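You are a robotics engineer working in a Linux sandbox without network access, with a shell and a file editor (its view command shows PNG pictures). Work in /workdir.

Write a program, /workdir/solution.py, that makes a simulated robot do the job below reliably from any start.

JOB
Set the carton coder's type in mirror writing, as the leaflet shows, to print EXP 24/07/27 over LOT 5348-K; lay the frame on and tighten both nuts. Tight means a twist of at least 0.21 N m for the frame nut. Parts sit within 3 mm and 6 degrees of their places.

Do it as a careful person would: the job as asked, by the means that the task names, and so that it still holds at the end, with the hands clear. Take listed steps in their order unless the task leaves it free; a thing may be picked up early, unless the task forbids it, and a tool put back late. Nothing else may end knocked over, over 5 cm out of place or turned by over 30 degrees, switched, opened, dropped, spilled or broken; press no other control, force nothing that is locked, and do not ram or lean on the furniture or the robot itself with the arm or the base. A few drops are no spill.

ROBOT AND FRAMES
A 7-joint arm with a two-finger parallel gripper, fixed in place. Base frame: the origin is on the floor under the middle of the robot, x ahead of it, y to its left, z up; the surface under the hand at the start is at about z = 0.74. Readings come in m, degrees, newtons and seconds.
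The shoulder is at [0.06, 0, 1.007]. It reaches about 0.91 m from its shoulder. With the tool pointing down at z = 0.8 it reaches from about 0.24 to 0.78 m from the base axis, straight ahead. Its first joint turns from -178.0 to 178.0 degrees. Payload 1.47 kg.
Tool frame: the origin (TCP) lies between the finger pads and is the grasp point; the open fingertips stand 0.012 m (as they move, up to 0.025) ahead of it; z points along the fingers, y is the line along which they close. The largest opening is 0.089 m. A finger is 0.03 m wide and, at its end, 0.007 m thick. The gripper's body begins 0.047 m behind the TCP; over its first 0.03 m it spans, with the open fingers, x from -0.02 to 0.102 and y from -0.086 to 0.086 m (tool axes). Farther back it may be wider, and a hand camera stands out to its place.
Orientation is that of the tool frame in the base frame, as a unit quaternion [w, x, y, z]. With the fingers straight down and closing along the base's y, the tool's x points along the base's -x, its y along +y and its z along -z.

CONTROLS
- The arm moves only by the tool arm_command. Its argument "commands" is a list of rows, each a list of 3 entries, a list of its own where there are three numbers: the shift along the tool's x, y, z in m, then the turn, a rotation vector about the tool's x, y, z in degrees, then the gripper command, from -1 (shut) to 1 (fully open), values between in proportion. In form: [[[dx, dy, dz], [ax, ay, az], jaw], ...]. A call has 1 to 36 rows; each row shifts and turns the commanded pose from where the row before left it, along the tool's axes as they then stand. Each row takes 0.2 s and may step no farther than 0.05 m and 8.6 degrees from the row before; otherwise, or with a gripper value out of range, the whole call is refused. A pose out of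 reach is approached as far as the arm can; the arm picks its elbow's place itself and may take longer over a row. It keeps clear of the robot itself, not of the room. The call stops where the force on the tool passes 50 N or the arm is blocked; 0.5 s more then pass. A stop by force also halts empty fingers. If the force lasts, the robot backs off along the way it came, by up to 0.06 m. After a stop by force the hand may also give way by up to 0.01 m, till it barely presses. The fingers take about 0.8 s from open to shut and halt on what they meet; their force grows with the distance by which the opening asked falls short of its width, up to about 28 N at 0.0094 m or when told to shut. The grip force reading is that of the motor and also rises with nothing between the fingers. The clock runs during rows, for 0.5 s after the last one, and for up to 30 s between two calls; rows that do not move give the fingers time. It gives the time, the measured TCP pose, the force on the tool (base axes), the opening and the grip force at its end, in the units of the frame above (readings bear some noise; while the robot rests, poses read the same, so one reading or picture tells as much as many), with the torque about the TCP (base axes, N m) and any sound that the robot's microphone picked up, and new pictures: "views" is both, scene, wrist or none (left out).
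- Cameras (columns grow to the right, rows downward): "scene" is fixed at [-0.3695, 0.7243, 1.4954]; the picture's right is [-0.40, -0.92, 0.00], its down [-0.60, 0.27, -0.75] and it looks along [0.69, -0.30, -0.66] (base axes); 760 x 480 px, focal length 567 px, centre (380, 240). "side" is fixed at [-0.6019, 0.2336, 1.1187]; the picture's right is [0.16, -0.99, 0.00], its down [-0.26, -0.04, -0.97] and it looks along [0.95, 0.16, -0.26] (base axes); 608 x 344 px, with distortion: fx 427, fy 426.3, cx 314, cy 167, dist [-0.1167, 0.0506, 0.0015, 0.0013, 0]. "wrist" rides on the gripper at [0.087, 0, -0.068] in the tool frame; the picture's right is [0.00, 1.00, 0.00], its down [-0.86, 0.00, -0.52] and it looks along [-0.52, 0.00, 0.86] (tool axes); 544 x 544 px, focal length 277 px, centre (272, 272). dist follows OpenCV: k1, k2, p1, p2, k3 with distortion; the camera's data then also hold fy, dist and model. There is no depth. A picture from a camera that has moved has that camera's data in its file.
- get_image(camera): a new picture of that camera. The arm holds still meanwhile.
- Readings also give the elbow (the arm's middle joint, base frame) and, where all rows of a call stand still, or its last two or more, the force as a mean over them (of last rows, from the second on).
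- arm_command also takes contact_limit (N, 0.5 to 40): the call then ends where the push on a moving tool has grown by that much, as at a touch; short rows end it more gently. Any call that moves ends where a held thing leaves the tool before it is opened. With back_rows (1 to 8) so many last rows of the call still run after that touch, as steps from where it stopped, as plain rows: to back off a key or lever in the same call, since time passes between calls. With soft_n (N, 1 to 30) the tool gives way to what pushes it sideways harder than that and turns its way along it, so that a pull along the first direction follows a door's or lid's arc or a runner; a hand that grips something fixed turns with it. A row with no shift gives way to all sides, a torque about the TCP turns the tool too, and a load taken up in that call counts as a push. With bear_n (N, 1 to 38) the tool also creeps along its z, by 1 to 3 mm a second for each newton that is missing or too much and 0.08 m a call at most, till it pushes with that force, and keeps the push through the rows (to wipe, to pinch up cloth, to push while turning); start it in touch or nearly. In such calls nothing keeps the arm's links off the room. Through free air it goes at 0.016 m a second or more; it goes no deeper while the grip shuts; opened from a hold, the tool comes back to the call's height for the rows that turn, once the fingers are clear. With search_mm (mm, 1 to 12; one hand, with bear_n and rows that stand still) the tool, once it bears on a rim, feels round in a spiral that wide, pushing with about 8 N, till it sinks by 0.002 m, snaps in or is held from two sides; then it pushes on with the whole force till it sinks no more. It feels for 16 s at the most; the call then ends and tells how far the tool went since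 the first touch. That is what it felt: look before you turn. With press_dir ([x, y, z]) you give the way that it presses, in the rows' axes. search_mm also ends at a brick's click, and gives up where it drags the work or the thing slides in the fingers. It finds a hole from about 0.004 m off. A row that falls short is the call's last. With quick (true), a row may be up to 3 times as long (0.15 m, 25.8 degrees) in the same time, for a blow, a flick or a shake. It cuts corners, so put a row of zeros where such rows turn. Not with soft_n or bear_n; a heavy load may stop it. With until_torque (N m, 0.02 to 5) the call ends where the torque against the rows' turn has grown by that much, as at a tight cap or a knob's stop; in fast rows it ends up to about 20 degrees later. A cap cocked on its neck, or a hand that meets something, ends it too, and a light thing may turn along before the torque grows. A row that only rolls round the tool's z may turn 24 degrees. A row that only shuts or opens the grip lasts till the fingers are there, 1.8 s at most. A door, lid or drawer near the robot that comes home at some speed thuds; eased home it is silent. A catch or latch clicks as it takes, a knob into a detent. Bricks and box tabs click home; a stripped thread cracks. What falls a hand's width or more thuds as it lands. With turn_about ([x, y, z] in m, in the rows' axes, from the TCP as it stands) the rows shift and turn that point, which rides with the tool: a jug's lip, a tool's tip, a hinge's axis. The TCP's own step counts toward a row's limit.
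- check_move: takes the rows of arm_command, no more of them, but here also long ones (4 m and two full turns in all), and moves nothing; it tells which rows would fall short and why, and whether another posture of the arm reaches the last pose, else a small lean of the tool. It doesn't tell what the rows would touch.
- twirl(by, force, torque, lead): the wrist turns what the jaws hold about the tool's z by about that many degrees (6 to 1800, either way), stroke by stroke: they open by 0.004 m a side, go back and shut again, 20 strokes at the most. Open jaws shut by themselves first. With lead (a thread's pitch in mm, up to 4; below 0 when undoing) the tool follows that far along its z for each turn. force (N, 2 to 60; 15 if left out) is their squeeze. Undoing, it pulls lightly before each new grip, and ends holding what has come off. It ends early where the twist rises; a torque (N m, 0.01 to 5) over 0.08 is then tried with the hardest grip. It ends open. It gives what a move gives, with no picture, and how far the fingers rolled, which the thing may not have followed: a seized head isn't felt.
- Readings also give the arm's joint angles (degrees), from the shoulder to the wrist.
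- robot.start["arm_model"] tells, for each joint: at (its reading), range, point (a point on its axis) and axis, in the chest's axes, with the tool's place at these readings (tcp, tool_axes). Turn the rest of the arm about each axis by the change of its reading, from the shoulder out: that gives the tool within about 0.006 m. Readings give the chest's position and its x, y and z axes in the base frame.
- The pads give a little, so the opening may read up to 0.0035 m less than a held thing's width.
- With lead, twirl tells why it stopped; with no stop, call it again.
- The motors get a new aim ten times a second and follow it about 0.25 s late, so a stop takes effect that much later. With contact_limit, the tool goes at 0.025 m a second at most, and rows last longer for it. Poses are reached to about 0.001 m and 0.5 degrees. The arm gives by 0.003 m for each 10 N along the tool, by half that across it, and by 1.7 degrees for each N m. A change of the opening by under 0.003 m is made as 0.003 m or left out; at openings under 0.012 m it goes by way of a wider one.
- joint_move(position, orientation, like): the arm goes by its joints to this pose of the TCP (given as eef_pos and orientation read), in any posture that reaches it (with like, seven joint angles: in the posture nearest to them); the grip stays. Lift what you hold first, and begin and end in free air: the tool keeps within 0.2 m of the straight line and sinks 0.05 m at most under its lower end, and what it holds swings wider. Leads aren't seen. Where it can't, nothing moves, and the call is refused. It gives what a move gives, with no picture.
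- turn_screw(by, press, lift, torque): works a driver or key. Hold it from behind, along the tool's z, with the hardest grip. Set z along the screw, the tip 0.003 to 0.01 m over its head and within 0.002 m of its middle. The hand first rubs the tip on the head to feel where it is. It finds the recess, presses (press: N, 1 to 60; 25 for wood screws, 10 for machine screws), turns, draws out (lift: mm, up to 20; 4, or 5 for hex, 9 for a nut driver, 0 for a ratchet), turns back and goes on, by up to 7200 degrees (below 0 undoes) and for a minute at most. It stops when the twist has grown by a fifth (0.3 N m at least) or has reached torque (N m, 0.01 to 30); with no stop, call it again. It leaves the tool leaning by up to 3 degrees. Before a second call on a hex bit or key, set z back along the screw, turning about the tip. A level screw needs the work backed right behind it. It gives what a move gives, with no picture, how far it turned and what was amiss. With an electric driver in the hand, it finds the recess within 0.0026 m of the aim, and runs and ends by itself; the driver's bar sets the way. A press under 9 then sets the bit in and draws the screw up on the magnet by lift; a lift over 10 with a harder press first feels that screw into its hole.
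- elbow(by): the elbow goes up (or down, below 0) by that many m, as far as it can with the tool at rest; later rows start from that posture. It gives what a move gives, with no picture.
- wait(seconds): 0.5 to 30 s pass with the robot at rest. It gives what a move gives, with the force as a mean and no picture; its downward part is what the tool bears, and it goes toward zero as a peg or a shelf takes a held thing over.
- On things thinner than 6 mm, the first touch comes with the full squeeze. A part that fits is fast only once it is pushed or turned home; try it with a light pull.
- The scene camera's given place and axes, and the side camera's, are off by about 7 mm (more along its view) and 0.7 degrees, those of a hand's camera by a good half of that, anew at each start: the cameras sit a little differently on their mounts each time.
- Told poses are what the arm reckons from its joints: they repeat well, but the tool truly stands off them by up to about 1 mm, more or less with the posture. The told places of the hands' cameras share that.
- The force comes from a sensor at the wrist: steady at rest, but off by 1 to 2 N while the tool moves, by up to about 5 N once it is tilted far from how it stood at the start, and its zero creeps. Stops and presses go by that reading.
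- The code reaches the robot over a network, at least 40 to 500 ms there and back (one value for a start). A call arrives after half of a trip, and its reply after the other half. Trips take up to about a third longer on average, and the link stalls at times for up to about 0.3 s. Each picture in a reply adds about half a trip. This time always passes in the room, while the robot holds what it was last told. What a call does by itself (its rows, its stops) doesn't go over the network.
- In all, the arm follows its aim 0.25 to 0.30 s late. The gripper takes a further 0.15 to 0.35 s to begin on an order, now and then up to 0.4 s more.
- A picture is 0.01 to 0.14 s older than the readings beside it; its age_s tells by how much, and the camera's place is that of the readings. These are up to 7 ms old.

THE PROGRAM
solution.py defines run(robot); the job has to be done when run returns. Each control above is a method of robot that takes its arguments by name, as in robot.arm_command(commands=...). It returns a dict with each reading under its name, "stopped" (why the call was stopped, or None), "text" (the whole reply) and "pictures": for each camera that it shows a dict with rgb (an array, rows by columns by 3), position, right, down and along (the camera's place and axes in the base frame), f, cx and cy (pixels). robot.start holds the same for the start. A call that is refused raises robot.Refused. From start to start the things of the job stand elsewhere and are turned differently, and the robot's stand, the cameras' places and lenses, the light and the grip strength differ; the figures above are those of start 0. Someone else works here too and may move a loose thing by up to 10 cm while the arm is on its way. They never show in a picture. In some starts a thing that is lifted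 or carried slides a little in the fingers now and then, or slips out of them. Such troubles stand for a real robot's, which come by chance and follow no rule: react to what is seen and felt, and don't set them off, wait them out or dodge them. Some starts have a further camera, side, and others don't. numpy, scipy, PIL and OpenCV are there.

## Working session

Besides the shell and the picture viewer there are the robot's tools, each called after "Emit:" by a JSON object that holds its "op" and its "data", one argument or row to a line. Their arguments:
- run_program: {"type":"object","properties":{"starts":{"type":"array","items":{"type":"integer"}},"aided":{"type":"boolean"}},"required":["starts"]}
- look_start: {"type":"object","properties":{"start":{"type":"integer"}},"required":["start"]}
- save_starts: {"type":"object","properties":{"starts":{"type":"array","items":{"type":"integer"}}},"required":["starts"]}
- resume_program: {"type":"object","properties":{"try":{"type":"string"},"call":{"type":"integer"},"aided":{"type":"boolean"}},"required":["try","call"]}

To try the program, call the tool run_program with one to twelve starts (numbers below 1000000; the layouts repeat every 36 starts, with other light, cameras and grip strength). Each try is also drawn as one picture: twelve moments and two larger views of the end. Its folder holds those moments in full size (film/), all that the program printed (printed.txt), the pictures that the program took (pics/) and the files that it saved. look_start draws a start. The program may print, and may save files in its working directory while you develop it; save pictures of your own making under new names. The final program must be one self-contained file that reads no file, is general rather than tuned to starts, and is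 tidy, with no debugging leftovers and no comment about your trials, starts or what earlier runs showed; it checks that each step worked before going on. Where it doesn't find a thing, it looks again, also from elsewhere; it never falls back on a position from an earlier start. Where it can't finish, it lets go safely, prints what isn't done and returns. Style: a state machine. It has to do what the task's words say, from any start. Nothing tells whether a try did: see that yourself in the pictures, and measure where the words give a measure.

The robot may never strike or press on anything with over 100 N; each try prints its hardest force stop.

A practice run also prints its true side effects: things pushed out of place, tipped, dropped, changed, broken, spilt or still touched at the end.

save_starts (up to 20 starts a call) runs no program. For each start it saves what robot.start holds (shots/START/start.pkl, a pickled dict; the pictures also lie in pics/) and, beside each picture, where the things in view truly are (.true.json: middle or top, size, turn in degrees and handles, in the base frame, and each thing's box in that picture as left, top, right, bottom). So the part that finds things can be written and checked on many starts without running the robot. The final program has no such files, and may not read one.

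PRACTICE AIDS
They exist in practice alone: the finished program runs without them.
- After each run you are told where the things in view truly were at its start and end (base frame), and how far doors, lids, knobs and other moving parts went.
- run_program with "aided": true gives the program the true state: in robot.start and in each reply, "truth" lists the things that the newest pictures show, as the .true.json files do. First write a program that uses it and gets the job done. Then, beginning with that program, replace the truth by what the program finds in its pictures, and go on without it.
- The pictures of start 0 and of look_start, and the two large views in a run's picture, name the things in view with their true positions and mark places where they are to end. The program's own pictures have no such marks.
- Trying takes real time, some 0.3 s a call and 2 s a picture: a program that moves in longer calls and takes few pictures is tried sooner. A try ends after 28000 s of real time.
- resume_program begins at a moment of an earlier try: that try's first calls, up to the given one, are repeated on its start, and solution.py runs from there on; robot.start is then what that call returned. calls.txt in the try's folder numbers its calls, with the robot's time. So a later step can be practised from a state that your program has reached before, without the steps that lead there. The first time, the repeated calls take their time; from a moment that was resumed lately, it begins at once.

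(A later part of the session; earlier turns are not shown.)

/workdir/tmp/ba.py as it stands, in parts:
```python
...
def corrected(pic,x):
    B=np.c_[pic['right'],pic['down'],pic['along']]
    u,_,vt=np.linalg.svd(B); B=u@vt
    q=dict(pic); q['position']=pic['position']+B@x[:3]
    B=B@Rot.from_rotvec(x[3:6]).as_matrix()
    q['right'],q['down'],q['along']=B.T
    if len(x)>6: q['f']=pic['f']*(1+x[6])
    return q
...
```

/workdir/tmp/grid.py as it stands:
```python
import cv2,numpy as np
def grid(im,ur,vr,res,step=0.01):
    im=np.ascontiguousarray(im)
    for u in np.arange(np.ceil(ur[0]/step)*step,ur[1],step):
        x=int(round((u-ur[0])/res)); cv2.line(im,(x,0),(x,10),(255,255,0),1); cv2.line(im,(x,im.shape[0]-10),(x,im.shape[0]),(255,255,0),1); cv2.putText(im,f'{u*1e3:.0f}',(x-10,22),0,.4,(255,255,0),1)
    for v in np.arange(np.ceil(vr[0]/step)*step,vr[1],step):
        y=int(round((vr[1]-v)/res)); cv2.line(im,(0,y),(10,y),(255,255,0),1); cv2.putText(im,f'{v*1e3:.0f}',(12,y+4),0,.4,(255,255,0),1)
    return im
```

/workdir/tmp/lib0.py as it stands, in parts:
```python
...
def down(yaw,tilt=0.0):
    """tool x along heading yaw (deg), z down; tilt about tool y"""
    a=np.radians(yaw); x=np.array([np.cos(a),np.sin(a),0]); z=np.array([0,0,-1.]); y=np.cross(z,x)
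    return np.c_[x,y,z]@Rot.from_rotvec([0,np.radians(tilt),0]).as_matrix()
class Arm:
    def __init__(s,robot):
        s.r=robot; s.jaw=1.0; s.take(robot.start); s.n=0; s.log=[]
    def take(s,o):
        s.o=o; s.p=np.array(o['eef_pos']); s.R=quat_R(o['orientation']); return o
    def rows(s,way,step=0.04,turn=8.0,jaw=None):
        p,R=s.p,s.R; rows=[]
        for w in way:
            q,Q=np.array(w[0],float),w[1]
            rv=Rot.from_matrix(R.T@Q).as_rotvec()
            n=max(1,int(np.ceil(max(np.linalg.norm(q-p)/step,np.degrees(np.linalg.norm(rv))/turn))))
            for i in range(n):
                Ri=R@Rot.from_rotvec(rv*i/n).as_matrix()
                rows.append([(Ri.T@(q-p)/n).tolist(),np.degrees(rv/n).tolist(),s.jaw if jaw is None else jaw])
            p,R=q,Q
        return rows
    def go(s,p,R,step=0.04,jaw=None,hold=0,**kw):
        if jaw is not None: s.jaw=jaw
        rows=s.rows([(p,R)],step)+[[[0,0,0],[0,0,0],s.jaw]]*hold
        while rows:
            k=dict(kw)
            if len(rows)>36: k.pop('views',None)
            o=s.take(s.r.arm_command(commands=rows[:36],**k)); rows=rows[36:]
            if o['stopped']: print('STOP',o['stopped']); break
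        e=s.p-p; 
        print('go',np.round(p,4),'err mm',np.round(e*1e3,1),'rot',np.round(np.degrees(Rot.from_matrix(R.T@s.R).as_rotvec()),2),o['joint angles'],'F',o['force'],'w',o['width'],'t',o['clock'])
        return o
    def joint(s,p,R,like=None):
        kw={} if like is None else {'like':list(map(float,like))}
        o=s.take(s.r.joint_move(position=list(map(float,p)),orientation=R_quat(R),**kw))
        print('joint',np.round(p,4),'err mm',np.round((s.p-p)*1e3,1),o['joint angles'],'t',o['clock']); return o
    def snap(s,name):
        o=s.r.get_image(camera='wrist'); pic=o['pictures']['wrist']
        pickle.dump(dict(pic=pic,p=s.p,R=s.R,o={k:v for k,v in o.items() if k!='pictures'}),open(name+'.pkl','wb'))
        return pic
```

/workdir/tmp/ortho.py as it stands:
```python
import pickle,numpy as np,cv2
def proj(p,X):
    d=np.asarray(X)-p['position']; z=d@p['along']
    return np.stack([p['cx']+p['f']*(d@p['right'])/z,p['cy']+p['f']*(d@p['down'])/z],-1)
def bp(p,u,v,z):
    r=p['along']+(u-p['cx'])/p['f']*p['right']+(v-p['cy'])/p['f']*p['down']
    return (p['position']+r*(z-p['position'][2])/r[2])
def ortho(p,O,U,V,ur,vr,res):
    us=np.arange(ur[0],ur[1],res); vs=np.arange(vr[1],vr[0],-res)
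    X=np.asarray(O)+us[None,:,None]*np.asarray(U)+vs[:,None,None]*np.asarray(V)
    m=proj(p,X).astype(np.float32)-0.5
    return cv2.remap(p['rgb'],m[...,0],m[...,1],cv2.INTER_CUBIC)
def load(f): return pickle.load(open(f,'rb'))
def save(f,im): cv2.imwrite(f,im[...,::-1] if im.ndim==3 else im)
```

```bash
cd /workdir; head -42 runs/006_start0/printed.txt | cut -c1-110
```

```text
joint [0.376  0.4681 0.85  ] err mm [-0.1 -0.1 -0.7] [42.1, 26.2, 15.7, 103.2, -8.6, 51.7, -73.5] t 1.7
x0.2 [-0.  -0.4 -0.1] [ 0.04  0.11 -0.08] [42.1, 26.0, 15.7, 103.3, -8.5, 51.8, -73.5]
x0.4 [ 0.  -0.3 -0.1] [ 0.04  0.11 -0.08] [42.1, 26.0, 15.7, 103.3, -8.5, 51.8, -73.5]
x0.6 [ 0.  -0.3 -0.1] [ 0.04  0.11 -0.08] [42.1, 26.0, 15.7, 103.3, -8.5, 51.8, -73.5]
x0.8 [ 1.3  0.3 -0.3] [ 0.04  0.11 -0.08] [42.2, 26.2, 15.7, 103.0, -8.6, 51.9, -73.4]
x1.0 [ 1.2  0.2 -0.2] [ 0.04  0.11 -0.08] [42.2, 26.2, 15.7, 103.1, -8.6, 51.9, -73.4]
x1.2 [ 1.2  0.2 -0.3] [ 0.04  0.11 -0.08] [42.2, 26.2, 15.7, 103.1, -8.6, 51.9, -73.4]
x1.4 [ 1.2  0.2 -0.2] [ 0.04  0.11 -0.08] [42.2, 26.2, 15.7, 103.1, -8.6, 51.9, -73.4]
x1.6 [ 1.2  0.2 -0.3] [ 0.04  0.11 -0.08] [42.2, 26.2, 15.7, 103.1, -8.6, 51.9, -73.4]
x1.8 [ 2.2  0.1 -0.2] [ 0.04  0.11 -0.08] [42.3, 26.2, 15.8, 103.1, -8.6, 51.9, -73.3]
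x2.0 [ 2.2  0.1 -0.3] [ 0.04  0.11 -0.08] [42.3, 26.1, 15.8, 103.1, -8.6, 51.9, -73.3]
x2.2 [ 2.2  0.1 -0.3] [ 0.04  0.11 -0.08] [42.3, 26.2, 15.8, 103.1, -8.6, 51.9, -73.3]
x2.4 [ 2.2  0.1 -0.3] [ 0.04  0.11 -0.08] [42.3, 26.2, 15.8, 103.1, -8.6, 51.9, -73.3]
x2.0 [ 2.2  0.1 -0.3] [ 0.04  0.11 -0.08] [42.3, 26.2, 15.8, 103.1, -8.6, 51.9, -73.3]
x1.6 [ 2.2  0.1 -0.3] [ 0.04  0.11 -0.08] [42.3, 26.2, 15.8, 103.1, -8.6, 51.9, -73.3]
x1.2 [ 1.2  0.4 -0.3] [ 0.04  0.11 -0.08] [42.2, 26.2, 15.7, 103.0, -8.6, 51.9, -73.4]
x0.8 [ 1.2  0.4 -0.3] [ 0.04  0.11 -0.08] [42.2, 26.2, 15.7, 103.0, -8.6, 51.9, -73.4]
x0.4 [-0.1 -0.3 -0.2] [ 0.04  0.11 -0.08] [42.1, 26.0, 15.7, 103.3, -8.5, 51.8, -73.5]
x-0.0 [-0.  -0.2 -0.2] [ 0.04  0.11 -0.08] [42.1, 26.0, 15.7, 103.3, -8.6, 51.8, -73.5]
y0.2 [-0.  -0.2 -0.2] [ 0.04  0.11 -0.08] [42.1, 26.0, 15.7, 103.3, -8.6, 51.8, -73.5]
y0.4 [-0.  -0.2 -0.2] [ 0.04  0.11 -0.08] [42.1, 26.0, 15.7, 103.3, -8.6, 51.8, -73.5]
y0.6 [ 0.4  0.9 -0.4] [ 0.04  0.11 -0.08] [42.2, 26.2, 15.7, 103.0, -8.6, 51.9, -73.5]
y0.8 [ 0.3  0.8 -0.3] [ 0.04  0.11 -0.08] [42.1, 26.2, 15.7, 103.0, -8.6, 51.9, -73.5]
y1.0 [ 0.3  0.8 -0.3] [ 0.04  0.11 -0.08] [42.1, 26.2, 15.7, 103.0, -8.6, 51.9, -73.5]
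y1.2 [ 0.3  0.8 -0.3] [ 0.04  0.11 -0.08] [42.1, 26.2, 15.7, 103.0, -8.6, 51.9, -73.5]
y1.4 [ 0.3  0.8 -0.3] [ 0.04  0.11 -0.08] [42.1, 26.2, 15.7, 103.0, -8.6, 51.9, -73.5]
y1.6 [-0.4  2.3 -0.2] [ 0.04  0.11 -0.08] [42.1, 26.4, 15.7, 102.7, -8.6, 52.0, -73.5]
y1.8 [-0.3  2.3 -0.4] [ 0.04  0.11 -0.08] [42.1, 26.4, 15.7, 102.7, -8.6, 52.0, -73.5]
y2.0 [-0.3  2.2 -0.3] [ 0.04  0.11 -0.08] [42.1, 26.4, 15.7, 102.7, -8.6, 52.0, -73.5]
r0.1 [-0.2 -0.2 -0.1] [ 0.04  0.11 -0.08] [42.1, 26.0, 15.8, 103.2, -8.6, 51.8, -73.5]
r0.2 [-0.2 -0.3 -0.1] [ 0.04  0.11 -0.08] [42.1, 26.0, 15.8, 103.2, -8.6, 51.8, -73.5]
r0.3 [-0.2 -0.3 -0.2] [0.04 0.11 0.39] [42.2, 26.0, 15.7, 103.2, -8.5, 51.8, -73.0]
r0.4 [-0.2 -0.2 -0.2] [0.04 0.11 0.39] [42.1, 26.0, 15.7, 103.3, -8.5, 51.8, -73.0]
r0.5 [-0.2 -0.2 -0.2] [0.04 0.11 0.39] [42.1, 26.0, 15.7, 103.3, -8.5, 51.8, -73.0]
r0.6 [-0.2 -0.2 -0.2] [0.04 0.11 0.39] [42.1, 26.0, 15.7, 103.2, -8.5, 51.8, -73.0]
r0.7 [-0.2 -0.2 -0.2] [0.04 0.11 0.39] [42.1, 26.0, 15.7, 103.2, -8.5, 51.8, -73.0]
r0.8 [-0.2 -0.2 -0.2] [0.04 0.11 0.9 ] [42.2, 26.0, 15.6, 103.3, -8.5, 51.8, -72.5]
r0.9 [-0.2 -0.2 -0.2] [0.04 0.11 0.9 ] [42.2, 26.0, 15.6, 103.3, -8.5, 51.8, -72.5]
r1.0 [-0.2 -0.2 -0.2] [0.04 0.11 0.9 ] [42.2, 26.0, 15.6, 103.3, -8.5, 51.8, -72.5]
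r1.1 [-0.2 -0.2 -0.2] [0.04 0.11 0.9 ] [42.2, 26.0, 15.6, 103.3, -8.5, 51.8, -72.5]
r1.2 [-0.2 -0.2 -0.2] [0.04 0.11 0.9 ] [42.2, 26.0, 15.6, 103.3, -8.5, 51.8, -72.5]
z2.0 [-0.1 -0.1  1.8] [0.04 0.11 0.13] [42.1, 26.2, 15.7, 103.3, -8.7, 51.6, -73.2]
```

```bash
cd /workdir
python3 - <<'E'
import sys; sys.path.insert(0,'/workdir/tmp')
from ortho import *
from grid import grid
from ba import corrected
x=np.load('tmp/x0.npy')
P=lambda r,n:corrected(load(f'runs/{r}_start0/{n}.pkl')['pic'],x)
rows=[]
for z in (0.752,0.756):
  row=[]
  for r,n,c in [('004','a4',[0.222,0.431]),('005','c0',[0.222,0.431]),('005','c4',[0.222,0.431]),('005','c5',[0.222,0.431]),('004','a7',[0.04,0.53])]:
    ur=vr=(-.03,.03)
    g=ortho(P(r,n),[*c,z],[1,0,0],[0,1,0],ur,vr,0.0002)[:300,:300]; g=(255*(g/255.)**.5).astype(np.uint8); row.append(grid(g,ur,vr,0.0002))
  rows.append(np.hstack(row))
save('tmp/m1.png',np.vstack(rows))
E
```

```text
(no output)
```

View /workdir/tmp/m1.png

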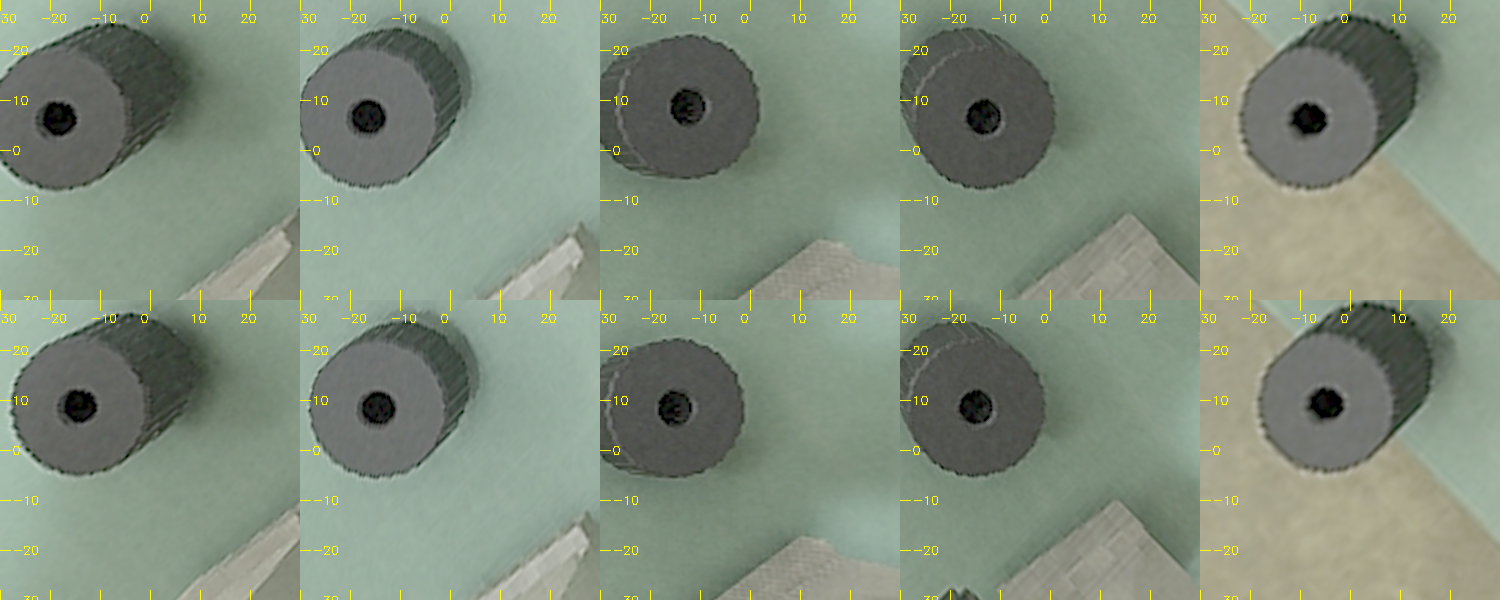

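```bash
cd /workdir
python3 - <<'E'
s=open('tmp/lib0.py').read()
s=s.replace("s.n=0; s.log=[]","s.sync()")
s=s.replace("    def rows(s,way","    def sync(s): s.cp,s.cR=s.p.copy(),s.R.copy()\n    def rows(s,way").replace("p,R=s.p,s.R; rows=[]","p,R=s.cp,s.cR; rows=[]")
s=s.replace("        e=s.p-p; ","        s.cp,s.cR=np.array(p,float),R\n        if o['stopped']: s.cp=s.p.copy()")
s=s.replace("        print('joint'","        s.cp,s.cR=np.array(p,float),R\n        print('joint'")
open('tmp/lib0.py','w').write(s)
E
cat tmp/lib0.py > solution.py; cat >> solution.py <<'E'

def run(robot):
    a=Arm(robot)
    U=np.array([.7071,-.7071,0]); V=np.array([.7071,.7071,0]); C0=np.array([0.393,0.461,0]); C=C0-.017*U-.007*V
    def W(u,v,z): return C+u*U+v*V+[0,0,z]
    Z=[[0,0,0],[0,0,0]]; up=np.array([0,0,1.])
    def short(o): print('   ',o['eef_pos'],o['orientation'],o['force'],o['wrist_torque'],o['width'],o['grip_force'],o['clock'],o['stopped'])
    def extra(o): print('   >>',[l for l in o['text'].split('\n') if l.split(':')[0] not in ('clock','eef_pos','orientation','force','wrist_torque','width','grip_force','joint angles','elbow','chest position','chest axes')])
    R=down(43.91,20); F=C0-.0273*U+.1634*V
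    tip=F+[0,0,.7526]+0.004*V; g=tip-R[:,2]*0.0184
    a.joint(g+up*.12-.05*V,R,like=[50,0,0,100,0,80,0]); a.snap('f0')
    a.go(g+up*.04,R,jaw=0.9,hold=2); a.snap('f1')
    short(a.go(g,R,step=0.005,contact_limit=4)); a.snap('f2')
    o=a.take(robot.arm_command(commands=[Z+[-1]])); a.jaw=-1; short(o); a.snap('f3')
    short(a.go(g+up*.06,R,step=0.01,hold=3)); a.snap('f4')
    R2=down(45,20); t=g-F+C+up*0.02
    short(a.go(t+up*.04,R2,step=0.02,hold=3)); a.snap('f5')
    short(a.go(t+up*.022,R2,step=0.01,hold=3)); a.snap('f6')
    short(a.go(t-up*.004,R2,step=0.002,contact_limit=5)); a.snap('f7')
    short(a.take(robot.wait(seconds=0.5)))
    o=a.take(robot.arm_command(commands=[Z+[0.9]])); a.jaw=0.9; short(o)
    a.go(t+up*.08,R2,hold=2); a.snap('f8')
    for k,(n,su,yaw) in enumerate([((0.2074,0.4395),-.135,135),((0.035,0.5393),.135,135)]):
        R=down(yaw); n=np.array([*n,0.7425+.0246])
        a.go(n+up*.09,R,jaw=-0.05); a.go(n+up*.04,R,hold=2); a.snap(f'n{k}0')
        short(a.go(n,R,step=0.005,contact_limit=4))
        o=a.take(robot.arm_command(commands=[Z+[-1]])); a.jaw=-1; short(o); a.snap(f'n{k}1')
        a.go(n+up*.07,R,step=0.02)
        s=W(su,0,0.766+.0025+.0246)
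        a.go(s+up*.045,R,hold=2); a.snap(f'n{k}2')
        a.go(s+up*.02,R,hold=2); a.snap(f'n{k}3')
        o=a.go(s,R,step=0.002,contact_limit=3); short(o); extra(o); a.snap(f'n{k}4')
        for i in range(4):
            o=a.take(robot.twirl(by=1800,force=15,torque=0.3,lead=1.0)); a.sync(); short(o); extra(o); print(o['joint angles']); a.snap(f'n{k}5{i}')
            if 'twist' in o['text']: break
        a.jaw=0
        a.go(a.p+up*.06,a.R,hold=2); a.snap(f'n{k}6')
        a.joint(W(0,0,.9),R,like=[50,0,0,100,0,80,-85])
E
```

```text
(no output)
```

Emit:
{"op": "run_program", "data": {
  "starts": [0]
}}

```text
start 0: the program crashed; ended at 6 s after 3 calls; force stops 0; side effects: none; picture: runs/007_start0/film.png
truly, at the start (base frame, m): expiry word type block middle [0.356, 0.256, 0.757], turned 60.0 degrees; figure two type block middle [0.626, 0.277, 0.761], turned -38.0 degrees; figure four type block middle [0.626, 0.36, 0.761], turned -38.0 degrees; slash type block middle [0.168, 0.649, 0.761], turned -59.0 degrees; figure nought type block middle [0.545, 0.172, 0.761], turned -38.0 degrees; figure seven type block middle [0.254, 0.76, 0.761], turned -59.0 degrees; slash type block middle [0.112, 0.614, 0.761], turned -59.0 degrees; figure two type block middle [0.224, 0.683, 0.761], turned -59.0 degrees; figure seven type block middle [0.666, 0.329, 0.761], turned -38.0 degrees; lot word type block middle [0.318, 0.381, 0.757], turned 167.0 degrees; figure five type block middle [0.505, 0.203, 0.761], turned -38.0 degrees; figure three type block middle [0.546, 0.255, 0.761], turned -38.0 degrees; figure four type block middle [0.281, 0.718, 0.761], turned -59.0 degrees; figure eight type block middle [0.198, 0.726, 0.761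], turned -59.0 degrees; dash type block middle [0.085, 0.657, 0.761], turned -59.0 degrees; letter k type block middle [0.586, 0.307, 0.761], turned -38.0 degrees
truly, at the end (base frame, m): expiry word type block middle [0.356, 0.256, 0.757], turned 60.0 degrees; figure two type block middle [0.626, 0.277, 0.761], turned -38.0 degrees; figure four type block middle [0.626, 0.36, 0.761], turned -38.0 degrees; slash type block middle [0.168, 0.649, 0.761], turned -59.0 degrees; figure nought type block middle [0.545, 0.172, 0.761], turned -38.0 degrees; figure seven type block middle [0.254, 0.76, 0.761], turned -59.0 degrees; slash type block middle [0.112, 0.614, 0.761], turned -59.0 degrees; figure two type block middle [0.224, 0.683, 0.761], turned -59.0 degrees; figure seven type block middle [0.666, 0.329, 0.761], turned -38.0 degrees; lot word type block middle [0.318, 0.381, 0.757], turned 167.0 degrees; figure five type block middle [0.505, 0.203, 0.761], turned -38.0 degrees; figure three type block middle [0.546, 0.255, 0.761], turned -38.0 degrees; figure four type block middle [0.281, 0.718, 0.761], turned -59.0 degrees; figure eight type block middle [0.198, 0.726, 0.761], turned -59.0 degrees; dash type block middle [0.085, 0.657, 0.761], turned -59.0 degrees; letter k type block middle [0.586, 0.307, 0.761], turned -38.0 degrees
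joint [0.4522 0.559  0.8899] err mm [ 0.1  0.3 -0.5] [29.9, 37.5, 32.8, 89.8, -35.1, 41.9, 33.1] t 3.7
Traceback (most recent call last):
  File "solution.py", line 61, in run
    a.go(g+up*.04,R,jaw=0.9,hold=2); a.snap('f1')
    ~~~~^^^^^^^^^^^^^^^^^^^^^^^^^^^
  File "solution.py", line 39, in go
    print('go',np.round(p,4),'err mm',np.round(e*1e3,1),'rot',np.round(np.degrees(Rot.from_matrix(R.T@s.R).as_rotvec()),2),o['joint angles'],'F',o['force'],'w',o['width'],'t',o['clock'])
                                               ^
NameError: name 'e' is not defined
```

```bash
cd /workdir; sed -i 's/np.round(e\*1e3,1)/np.round((s.p-p)*1e3,1)/' tmp/lib0.py solution.py
```

```text
(no output)
```

Emit:
{"op": "run_program", "data": {
  "starts": [0]
}}

```text
start 0: the program ran to its end; ended at 377 s after 64 calls; force stops 0; side effects: none; picture: runs/008_start0/film.png
truly, at the start (base frame, m): expiry word type block middle [0.356, 0.256, 0.757], turned 60.0 degrees; figure two type block middle [0.626, 0.277, 0.761], turned -38.0 degrees; figure four type block middle [0.626, 0.36, 0.761], turned -38.0 degrees; slash type block middle [0.168, 0.649, 0.761], turned -59.0 degrees; figure nought type block middle [0.545, 0.172, 0.761], turned -38.0 degrees; figure seven type block middle [0.254, 0.76, 0.761], turned -59.0 degrees; slash type block middle [0.112, 0.614, 0.761], turned -59.0 degrees; figure two type block middle [0.224, 0.683, 0.761], turned -59.0 degrees; figure seven type block middle [0.666, 0.329, 0.761], turned -38.0 degrees; lot word type block middle [0.318, 0.381, 0.757], turned 167.0 degrees; figure five type block middle [0.505, 0.203, 0.761], turned -38.0 degrees; figure three type block middle [0.546, 0.255, 0.761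], turned -38.0 degrees; figure four type block middle [0.281, 0.718, 0.761], turned -59.0 degrees; figure eight type block middle [0.198, 0.726, 0.761], turned -59.0 degrees; dash type block middle [0.085, 0.657, 0.761], turned -59.0 degrees; letter k type block middle [0.586, 0.307, 0.761], turned -38.0 degrees
truly, at the end (base frame, m): expiry word type block middle [0.356, 0.256, 0.757], turned 60.0 degrees; figure two type block middle [0.626, 0.277, 0.761], turned -38.0 degrees; figure four type block middle [0.626, 0.36, 0.761], turned -38.0 degrees; slash type block middle [0.168, 0.649, 0.761], turned -59.0 degrees; figure nought type block middle [0.545, 0.172, 0.761], turned -38.0 degrees; figure seven type block middle [0.254, 0.76, 0.761], turned -59.0 degrees; slash type block middle [0.112, 0.614, 0.761], turned -59.0 degrees; figure two type block middle [0.224, 0.683, 0.761], turned -59.0 degrees; figure seven type block middle [0.666, 0.329, 0.761], turned -38.0 degrees; lot word type block middle [0.318, 0.381, 0.757], turned 167.0 degrees; figure five type block middle [0.505, 0.203, 0.761], turned -38.0 degrees; figure three type block middle [0.546, 0.255, 0.761], turned -38.0 degrees; figure four type block middle [0.281, 0.718, 0.761], turned -59.0 degrees; figure eight type block middle [0.198, 0.726, 0.761], turned -59.0 degrees; dash type block middle [0.085, 0.657, 0.761], turned -59.0 degrees; letter k type block middle [0.586, 0.307, 0.761], turned -38.0 degrees
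0, 0.04, -0.02] 0.0412 0.1 209.4 None
    [0.0355, 0.5395, 0.767] [0.0, 0.384, 0.924, 0.001] [0.0, 0.0, 0.0] [0.0, -0.01, -0.02] 0.0279 27.6 210.6 None
go [0.035  0.5393 0.8371] err mm [-0.1 -0.6  0.1] rot [-0.11  0.04  0.13] [78.0, 22.9, 16.0, 110.5, -8.4, 47.7, -36.4] F [0.2, 0.2, -0.6] w 0.0279 t 212.2
go [0.4715 0.3726 0.8381] err mm [-0.5 -0.   0.9] rot [-0.11  0.04  0.13] [40.4, 24.5, 2.0, 106.6, -1.1, 48.9, -91.9] F [0.3, 0.2, -0.4] w 0.0273 t 215.7
go [0.4715 0.3726 0.8131] err mm [-0.6 -0.1  0. ] rot [-0.11  0.04  0.13] [40.2, 27.0, 2.2, 107.5, -1.4, 45.4, -91.8] F [-0.1, 0.0, -0.5] w 0.0273 t 217.1
STOP stopped in row 10: the force on the tool changed by as much as was asked; the commanded pose now lies on the row's line, as far along as the tool got
go [0.4715 0.3726 0.7931] err mm [-0.7  0.1  5.4] rot [-0.11  0.04  0.13] [40.2, 28.5, 2.2, 107.9, -1.6, 43.5, -91.6] F [-0.1, 0.3, -0.3] w 0.0273 t 219.9
    [0.4708, 0.3727, 0.7985] [0.0, 0.384, 0.924, 0.001] [-0.1, 0.3, -0.3] [-0.05, -0.01, 0.0] 0.0273 28.2 219.9 stopped in row 10: the force on the tool changed by as much as was asked; the commanded pose now lies on the row's line, as far along as the tool got
   >> ["joints allow a turn about the tool's z of: [300.0, -120.0]", "stopped in row 10: the force on the tool changed by as much as was asked; the commanded pose now lies on the row's line, as far along as the tool got"]
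    [0.4711, 0.3728, 0.7954] [0.004, -0.293, 0.956, 0.0] [0.2, 0.3, -0.8] [-0.05, 0.03, -0.02] 0.0412 0.1 285.6 None
   >> ['mean force: [0.29, 0.19, -0.73]', 'fingers rolled: 1180.0', 'strokes: 7']
[66.1, 31.6, -26.3, 107.7, 19.0, 44.5, 175.5]
    [0.4705, 0.3726, 0.7934] [0.001, -0.292, 0.957, -0.007] [0.4, 0.4, -0.8] [-0.06, 0.07, -0.02] 0.0412 0.0 347.5 None
   >> ['mean force: [0.38, 0.31, -0.48]', 'fingers rolled: 900.0', 'strokes: 6']
[68.0, 32.6, -28.3, 107.1, 19.9, 45.5, 175.5]
    [0.4707, 0.3727, 0.793] [0.003, 0.874, -0.486, 0.005] [0.2, 0.3, -0.7] [-0.03, 0.04, -0.01] 0.0412 0.1 371.0 the twist at the wrist rose to the torque asked for
   >> ['mean force: [0.36, 0.21, -0.53]', 'fingers rolled: 85.0', 'strokes: 3', 'stopped: the twist at the wrist rose to the torque asked for']
[51.7, 29.6, -10.1, 107.7, 6.2, 43.3, 96.5]
go [0.4707 0.3727 0.853 ] err mm [-0.8 -0.2  0.2] rot [0. 0. 0.] [52.2, 23.6, -10.9, 105.8, 4.6, 51.2, 97.5] F [0.6, 0.4, -0.4] w 0.044 t 372.6
joint [0.376  0.4681 0.9   ] err mm [0.2 0.3 0. ] [51.3, 21.7, 5.4, 99.9, -2.5, 58.6, -77.1] t 377.1
```

```bash
cd /workdir; sed 's/stopped in row \([0-9]*\): the force on the tool changed.*/TOUCH row \1/' runs/008_start0/printed.txt | head -44 | cut -c1-170; python3 - <<'E'
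import sys; sys.path.insert(0,'/workdir/tmp')
from ortho import *
ims=[load(f'runs/008_start0/{n}.pkl')['pic']['rgb'] for n in 'f1 f4 f6 f8 n00 n02 n04 n06'.split()]
save('tmp/m1.png',np.vstack([np.hstack(ims[i:i+4]) for i in (0,4)]))
E
```

```text
joint [0.4522 0.559  0.8899] err mm [-0.3  0.1  0.4] [30.2, 37.2, 32.5, 90.2, -35.0, 41.6, 33.2] t 3.7
go [0.4875 0.5943 0.8099] err mm [-0.  -0.5 -0.4] rot [-0.14  0.07 -0.02] [36.4, 53.1, 26.9, 75.6, -38.4, 39.5, 32.6] F [-0.3, -0.1, 0.2] w 0.0849 t 5.5
go [0.4875 0.5943 0.7699] err mm [-0.   0.1  0.1] rot [-0.06  0.21 -0.11] [37.6, 56.9, 24.8, 74.9, -39.8, 35.9, 33.9] F [0.1, 0.0, 0.0] w 0.0849 t 8.2
    [0.4875, 0.5944, 0.77] [-0.065, 0.913, 0.369, 0.163] [0.1, 0.0, 0.0] [0.0, 0.01, 0.0] 0.0849 0.1 8.2 None
    [0.4876, 0.594, 0.7701] [-0.064, 0.913, 0.368, 0.162] [0.0, -0.5, -0.1] [0.18, 0.02, -0.08] 0.0701 27.5 10.5 None
go [0.4875 0.5943 0.8299] err mm [ 0.1  0.1 -0.3] rot [-0.14  0.07 -0.02] [36.5, 51.2, 27.2, 75.3, -36.7, 41.4, 31.4] F [0.0, -0.1, -4.1] w 0.0701 t 13.3
    [0.4876, 0.5944, 0.8296] [-0.064, 0.913, 0.368, 0.162] [0.0, -0.1, -4.1] [0.01, 0.01, -0.02] 0.0701 28.0 13.3 None
go [0.3743 0.4665 0.8299] err mm [-0.1 -0.5  0.1] rot [ 0.08 -0.13  0.27] [23.9, 22.4, 31.9, 122.9, -39.4, 22.3, 41.8] F [-0.1, -0.1, -3.8] w 0.0701 t 16.6
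    [0.3742, 0.466, 0.83] [-0.067, 0.911, 0.375, 0.159] [-0.1, -0.1, -3.8] [0.01, -0.01, -0.01] 0.0701 28.1 16.6 None
go [0.3743 0.4665 0.8119] err mm [-0.3 -0.6 -0.2] rot [ 0.08 -0.13  0.27] [26.1, 24.6, 29.0, 122.6, -42.9, 20.3, 44.7] F [-0.2, -0.2, -3.7] w 0.0701 t 18.5
    [0.374, 0.4659, 0.8117] [-0.067, 0.911, 0.375, 0.159] [-0.2, -0.2, -3.7] [0.02, -0.03, -0.01] 0.0701 27.8 18.5 None
STOP TOUCH row 14
go [0.3743 0.4665 0.7859] err mm [-0.2  0.3  3.9] rot [-0.07 -0.07  0.24] [29.1, 27.5, 25.5, 121.9, -46.8, 18.3, 48.2] F [-0.3, -0.3, -2.5] w 0.0701 t 22.2
    [0.3741, 0.4668, 0.7898] [-0.066, 0.911, 0.375, 0.16] [-0.3, -0.3, -2.5] [-0.2, -0.15, -0.07] 0.0701 28.0 22.2 TOUCH row 14
    [0.3741, 0.4669, 0.7898] [-0.066, 0.911, 0.375, 0.16] [-0.4, 0.0, -3.3] [-0.13, -0.09, 0.06] 0.0701 28.3 23.5 None
    [0.3743, 0.4667, 0.7898] [-0.066, 0.911, 0.375, 0.161] [0.1, -0.2, 0.1] [0.03, 0.01, 0.0] 0.0849 0.0 24.7 None
go [0.3743 0.4665 0.8699] err mm [ 0.4 -0.4  0. ] rot [-0.07 -0.07  0.24] [20.4, 17.5, 36.6, 122.5, -31.3, 26.6, 35.2] F [-0.3, 0.1, -0.2] w 0.0849 t 26.4
go [0.2074 0.4395 0.8571] err mm [-0.2 -0.6  0. ] rot [-0.06  0.15  0.03] [5.7, 18.9, 68.0, 126.7, -23.5, 48.3, -46.4] F [0.0, 0.1, -0.3] w 0.0425 t 29.7
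go [0.2074 0.4395 0.8071] err mm [-0.3 -0.7  0. ] rot [-0.02  0.26  0.18] [13.7, 25.3, 58.6, 128.1, -32.2, 42.8, -40.3] F [0.1, 0.0, -0.1] w 0.0425 t 31.1
go [0.2074 0.4395 0.7671] err mm [-0.1 -0.3 -0.2] rot [0.09 0.21 0.18] [19.5, 30.5, 51.4, 127.9, -39.0, 38.7, -35.8] F [-0.3, 0.0, 0.0] w 0.0425 t 34.0
    [0.2073, 0.4392, 0.7669] [-0.002, 0.384, 0.923, 0.0] [-0.3, 0.0, 0.0] [0.0, -0.05, 0.0] 0.0425 0.1 34.0 None
    [0.2074, 0.4392, 0.7671] [-0.002, 0.384, 0.923, 0.001] [-0.1, -0.3, 0.1] [0.05, -0.03, -0.01] 0.0276 27.5 36.0 None
go [0.2074 0.4395 0.8371] err mm [-0.3 -0.6  0.5] rot [0.09 0.21 0.18] [9.6, 21.0, 63.6, 127.4, -26.3, 46.0, -44.3] F [0.2, 0.0, -0.1] w 0.0276 t 37.6
go [0.2806 0.5635 0.8381] err mm [ 0.  -0.3  0.8] rot [-0.02  0.26  0.18] [32.3, 44.2, 48.0, 90.4, -35.9, 61.7, -45.2] F [-0.2, -0.1, -0.5] w 0.0276 t 39.5
go [0.2806 0.5635 0.8131] err mm [ 0.3 -0.2  1.1] rot [-0.02  0.26  0.18] [33.0, 46.2, 46.4, 91.2, -37.3, 59.1, -44.4] F [0.0, 0.2, -0.1] w 0.0276 t 40.9
STOP TOUCH row 10
go [0.2806 0.5635 0.7931] err mm [ 0.1 -0.3  5.8] rot [0.04 0.11 0.18] [32.8, 48.0, 46.6, 91.5, -39.4, 58.0, -43.3] F [0.6, 0.6, -2.3] w 0.0276 t 43.6
    [0.2807, 0.5632, 0.7989] [-0.001, 0.384, 0.923, 0.0] [0.6, 0.6, -2.3] [0.0, -0.01, -0.02] 0.0276 27.7 43.6 TOUCH row 10
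   >> ["joints allow a turn about the tool's z of: [270.0, -140.0]", "TOUCH row 10
    [0.2806, 0.5628, 0.7965] [0.003, -0.531, 0.848, 0.002] [0.1, 0.0, -0.7] [0.01, 0.01, -0.01] 0.0412 0.1 107.9 None
   >> ['mean force: [0.18, -0.14, -0.61]', 'fingers rolled: 1150.0', 'strokes: 7']
[84.0, 38.6, -18.7, 93.8, 15.1, 49.8, 175.3]
    [0.2798, 0.563, 0.7948] [0.005, -0.523, 0.852, -0.004] [-0.1, -0.3, -0.6] [0.04, -0.02, 0.0] 0.0412 0.1 171.6 None
   >> ['mean force: [0.08, -0.22, -0.59]', 'fingers rolled: 900.0', 'strokes: 6']
[86.3, 39.2, -21.2, 93.7, 16.5, 49.9, 175.7]
    [0.2797, 0.5632, 0.7949] [0.001, 0.993, -0.115, 0.004] [0.1, 0.1, -0.6] [-0.02, 0.01, -0.01] 0.0412 0.1 197.0 the twist at the wrist rose to the torque asked for
   >> ['mean force: [0.12, 0.0, -0.65]', 'fingers rolled: 132.0', 'strokes: 3', 'stopped: the twist at the wrist rose to the torque asked for']
[68.2, 37.4, 0.8, 93.7, -1.4, 49.0, 82.9]
go [0.2797 0.5632 0.8549] err mm [-0.1 -0.2 -0.3] rot [0. 0. 0.] [68.0, 32.2, 1.0, 91.5, -1.3, 56.3, 82.8] F [0.2, 0.0, -0.9] w 0.0443 t 198.6
joint [0.376  0.4681 0.9   ] err mm [-0.2 -0.4 -0.1] [50.8, 21.5, 6.0, 100.3, -2.6, 58.2, -77.2] t 202.8
go [0.035  0.5393 0.8571] err mm [ 0.4  0.1 -0.5] rot [-0.15 -0.06  0.18] [77.3, 21.3, 16.8, 109.3, -8.0, 50.5, -36.6] F [0.1, 0.1, -0.8] w 0.0412 t 205.2
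go [0.035  0.5393 0.8071] err mm [ 0.3 -0.1 -0.1] rot [-0.11  0.04  0.13] [77.7, 26.2, 16.2, 111.3, -10.3, 43.8, -35.2] F [0.3, -0.2, -0.7] w 0.0412 t 206.7
go [0.035  0.5393 0.7671] err mm [ 0.5  0.2 -0.3] rot [-0.11  0.04  0.13] [78.3, 30.9, 15.1, 111.8, -12.5, 38.9, -33.7] F [0.2, 0.0, -0.4] w 0.0412 t 209.4
    [0.0355, 0.5395, 0.7668] [0.0, 0.384, 0.924, 0.001] [0.2, 0.0, -0.4] [0.0, 0.04, -0.02] 0.0412 0.1 209.4 None
```

View /workdir/tmp/m1.png

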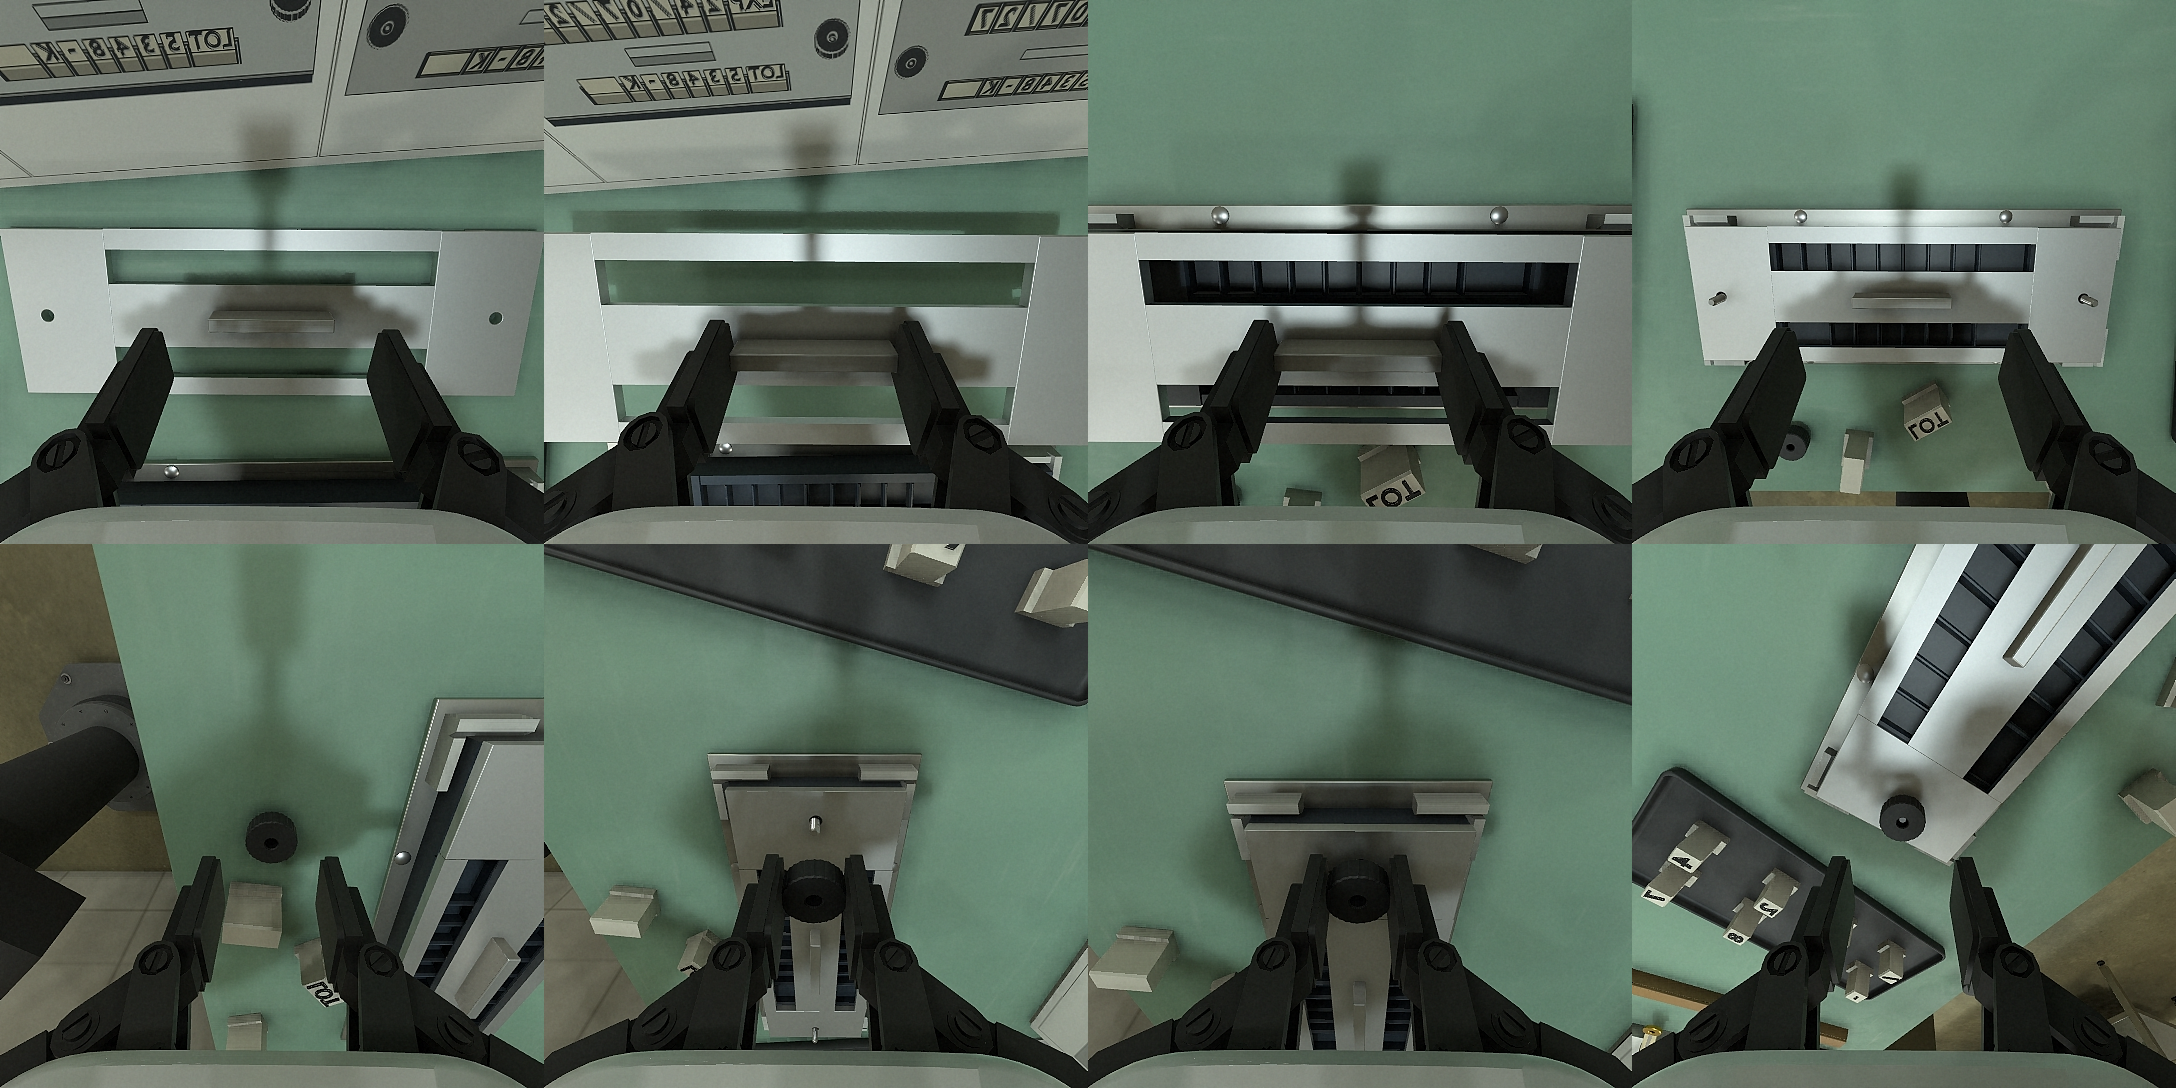

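```bash
cd /workdir
python3 - <<'E'
import pickle,numpy as np,cv2
for s in range(0,36,3):
    d=pickle.load(open(f'shots/{s}/start.pkl','rb')); out=[]
    for c in ('scene','side','wrist'):
        im=cv2.GaussianBlur(d['pictures'][c]['rgb'],(0,0),1.2).astype(np.float32)+1; L=np.log(im)
        green=(L[...,1]-(L[...,0]+L[...,2])/2>0.13)&(L[...,1]-L[...,0]>0.1)&(im[...,1]>40)
        t=np.median(im[green],0); N=L-np.log(t)
        blue=(N[...,2]-N[...,1]>0.3)&(N[...,1]<-0.4)&(N[...,1]>-1.5)&(N[...,2]-N[...,0]>0.15)
        out.append(f"{c} {t.round()} {green.mean():.2f} blue {np.median(N[blue],0).round(2) if blue.any() else None} {blue.mean():.3f}")
    print(s,' | '.join(out))
E
```

```text
0 scene [102. 123. 104.] 0.24 blue [-1.29 -1.35 -1.03] 0.000 | side [ 92. 113.  98.] 0.14 blue [-1.19 -1.23 -0.92] 0.000 | wrist [ 97. 123. 105.] 0.25 blue [-1.17 -1.17 -0.87] 0.000
3 scene [74. 88. 70.] 0.23 blue [-1.09 -1.11 -0.78] 0.006 | side [ 93. 110.  90.] 0.09 blue [-1.24 -1.25 -0.93] 0.000 | wrist [ 86. 105.  86.] 0.36 blue [-0.79 -0.8  -0.5 ] 0.002
6 scene [107. 132. 113.] 0.24 blue [-1.38 -1.42 -1.12] 0.001 | side [ 99. 123. 109.] 0.09 blue [-0.93 -0.77 -0.44] 0.004 | wrist [105. 127. 107.] 0.29 blue [-1.19 -1.25 -0.94] 0.000
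9 scene [ 84. 104.  90.] 0.20 blue [-1.25 -1.31 -1.  ] 0.000 | side [ 91. 107.  89.] 0.10 blue [-1.22 -1.24 -0.93] 0.000 | wrist [100. 117. 100.] 0.35 blue [-1.31 -1.33 -1.02] 0.001
12 scene [ 92. 113.  96.] 0.22 blue [-1.26 -1.29 -0.95] 0.003 | side [ 92. 108.  88.] 0.10 blue [-1.15 -1.19 -0.87] 0.000 | wrist [ 93. 111.  93.] 0.27 blue [-0.77 -0.78 -0.47] 0.001
15 scene [ 92. 114.  97.] 0.18 blue [-1.19 -1.24 -0.94] 0.000 | side [ 90. 112.  97.] 0.21 blue [-1.13 -1.16 -0.86] 0.000 | wrist [70. 88. 76.] 0.27 blue [-1.3  -1.34 -1.03] 0.001
18 scene [ 92. 108.  92.] 0.27 blue [-1.26 -1.35 -1.  ] 0.001 | side [ 81. 102.  91.] 0.11 blue [-1.26 -1.28 -0.97] 0.000 | wrist [108. 127. 110.] 0.39 blue [-1.39 -1.41 -1.09] 0.000
21 scene [101. 125. 112.] 0.21 blue None 0.000 | side [126. 154. 135.] 0.20 blue [-1.28 -1.37 -1.06] 0.000 | wrist [112. 140. 123.] 0.34 blue [-1.25 -1.29 -0.96] 0.001
24 scene [104. 122. 102.] 0.21 blue None 0.000 | side [116. 138. 114.] 0.16 blue [-1.35 -1.42 -1.11] 0.000 | wrist [ 92. 108.  88.] 0.31 blue None 0.000
27 scene [104. 127. 110.] 0.20 blue None 0.000 | side [ 98. 119. 100.] 0.16 blue [-1.37 -1.41 -1.11] 0.000 | wrist [110. 139. 125.] 0.23 blue [-1.33 -1.35 -1.04] 0.001
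30 scene [ 87. 106.  89.] 0.22 blue [-1.02 -1.08 -0.78] 0.000 | side [ 88. 109.  94.] 0.12 blue [-1.15 -1.16 -0.84] 0.000 | wrist [ 82. 104.  88.] 0.34 blue [-1.07 -1.12 -0.79] 0.001
33 scene [ 81. 101.  87.] 0.31 blue [-1.18 -1.21 -0.91] 0.000 | side [ 91. 109.  90.] 0.16 blue [-1.33 -1.41 -1.08] 0.000 | wrist [ 97. 122. 105.] 0.32 blue [-0.84 -0.83 -0.53] 0.001
```

```bash
cd /workdir; python3 - <<'E'
import pickle,numpy as np,cv2,sys
sys.path.insert(0,'tmp')
from ortho import *
def norm(rgb):
    im=cv2.GaussianBlur(rgb.astype(np.float32),(0,0),1.0)+1; L=np.log(im)
    green=(L[...,1]-(L[...,0]+L[...,2])/2>0.12)&(L[...,1]-L[...,0]>0.1)&(im[...,1]>40)
    t=np.median(im[green],0); return im/t*np.array([.82,1,.85])
def show(name,N,pts):
    print(name,' | '.join(f"{n} g={N[v,u,1]:.2f} r{np.log(N[v-1:v+2,u-1:u+2,0].mean()/N[v-1:v+2,u-1:u+2,1].mean()):+.2f} b{np.log(N[v-1:v+2,u-1:u+2,2].mean()/N[v-1:v+2,u-1:u+2,1].mean()):+.2f}" for n,u,v in pts))
d=pickle.load(open('shots/0/start.pkl','rb'))
show('scene',norm(d['pictures']['scene']['rgb']),[('holder',345,255),('holder',325,295),('tray',300,370),('frame',232,283),('floor',460,350),('wall',560,150),('leaf',150,290),('stand',570,330),('blank',414,284),('side',411,295),('nut',392,311)])
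show('b0',norm(load('runs/005_start0/b0.pkl')['pic']['rgb']),[('tray',220,240),('trayshadow',310,160),('side',272,190),('top',255,218),('side2',272,265),('side3',60,195),('tableshadow',270,330),('frame',480,350),('holder',275,410)])
show('b5',norm(load('runs/005_start0/b5.pkl')['pic']['rgb']),[('holder',210,120),('holdersh',215,280),('inhand',270,335),('inhandtop',272,382),('finger',200,450),('plate',330,100),('platesh',312,290),('lotside',50,225),('tableshadow',80,270),('tablesh2',345,280)])
show('n00',norm(load('runs/008_start0/n00.pkl')['pic']['rgb']),[('nut',260,295),('blank',252,385),('blankside',252,350),('tableshadow',270,240),('floor',60,330),('floor2',50,60),('frame',490,230),('framesh',470,430)])
E
```

```text
scene holder g=0.52 r-0.15 b+0.10 | holder g=0.51 r-0.13 b+0.10 | tray g=0.48 r-0.02 b-0.03 | frame g=1.15 r-0.00 b-0.05 | floor g=0.32 r+0.10 b-0.46 | wall g=0.69 r+0.06 b-0.18 | leaf g=1.30 r+0.01 b-0.07 | stand g=0.29 r+0.04 b-0.06 | blank g=0.93 r+0.07 b-0.18 | side g=0.75 r+0.06 b-0.17 | nut g=0.27 r-0.00 b-0.10
b0 tray g=0.33 r-0.02 b-0.07 | trayshadow g=0.23 r+0.00 b-0.12 | side g=0.88 r+0.03 b-0.16 | top g=1.13 r+0.05 b-0.13 | side2 g=0.71 r+0.05 b-0.16 | side3 g=0.46 r+0.05 b-0.21 | tableshadow g=0.63 r-0.19 b-0.27 | frame g=1.03 r+0.00 b-0.06 | holder g=0.44 r-0.13 b+0.09
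b5 holder g=0.84 r-0.07 b+0.05 | holdersh g=0.37 r-0.12 b+0.02 | inhand g=0.73 r+0.03 b-0.18 | inhandtop g=0.45 r+0.03 b-0.15 | finger g=0.26 r-0.03 b-0.11 | plate g=1.31 r-0.02 b-0.05 | platesh g=0.50 r+0.07 b-0.25 | lotside g=0.74 r+0.01 b-0.20 | tableshadow g=1.02 r-0.18 b-0.18 | tablesh2 g=0.76 r-0.20 b-0.24
n00 nut g=0.21 r+0.00 b-0.13 | blank g=0.94 r+0.05 b-0.16 | blankside g=0.68 r+0.06 b-0.17 | tableshadow g=0.68 r-0.21 b-0.26 | floor g=0.68 r+0.05 b-0.15 | floor2 g=0.66 r+0.09 b-0.31 | frame g=1.13 r-0.00 b-0.04 | framesh g=0.70 r+0.03 b-0.11
```

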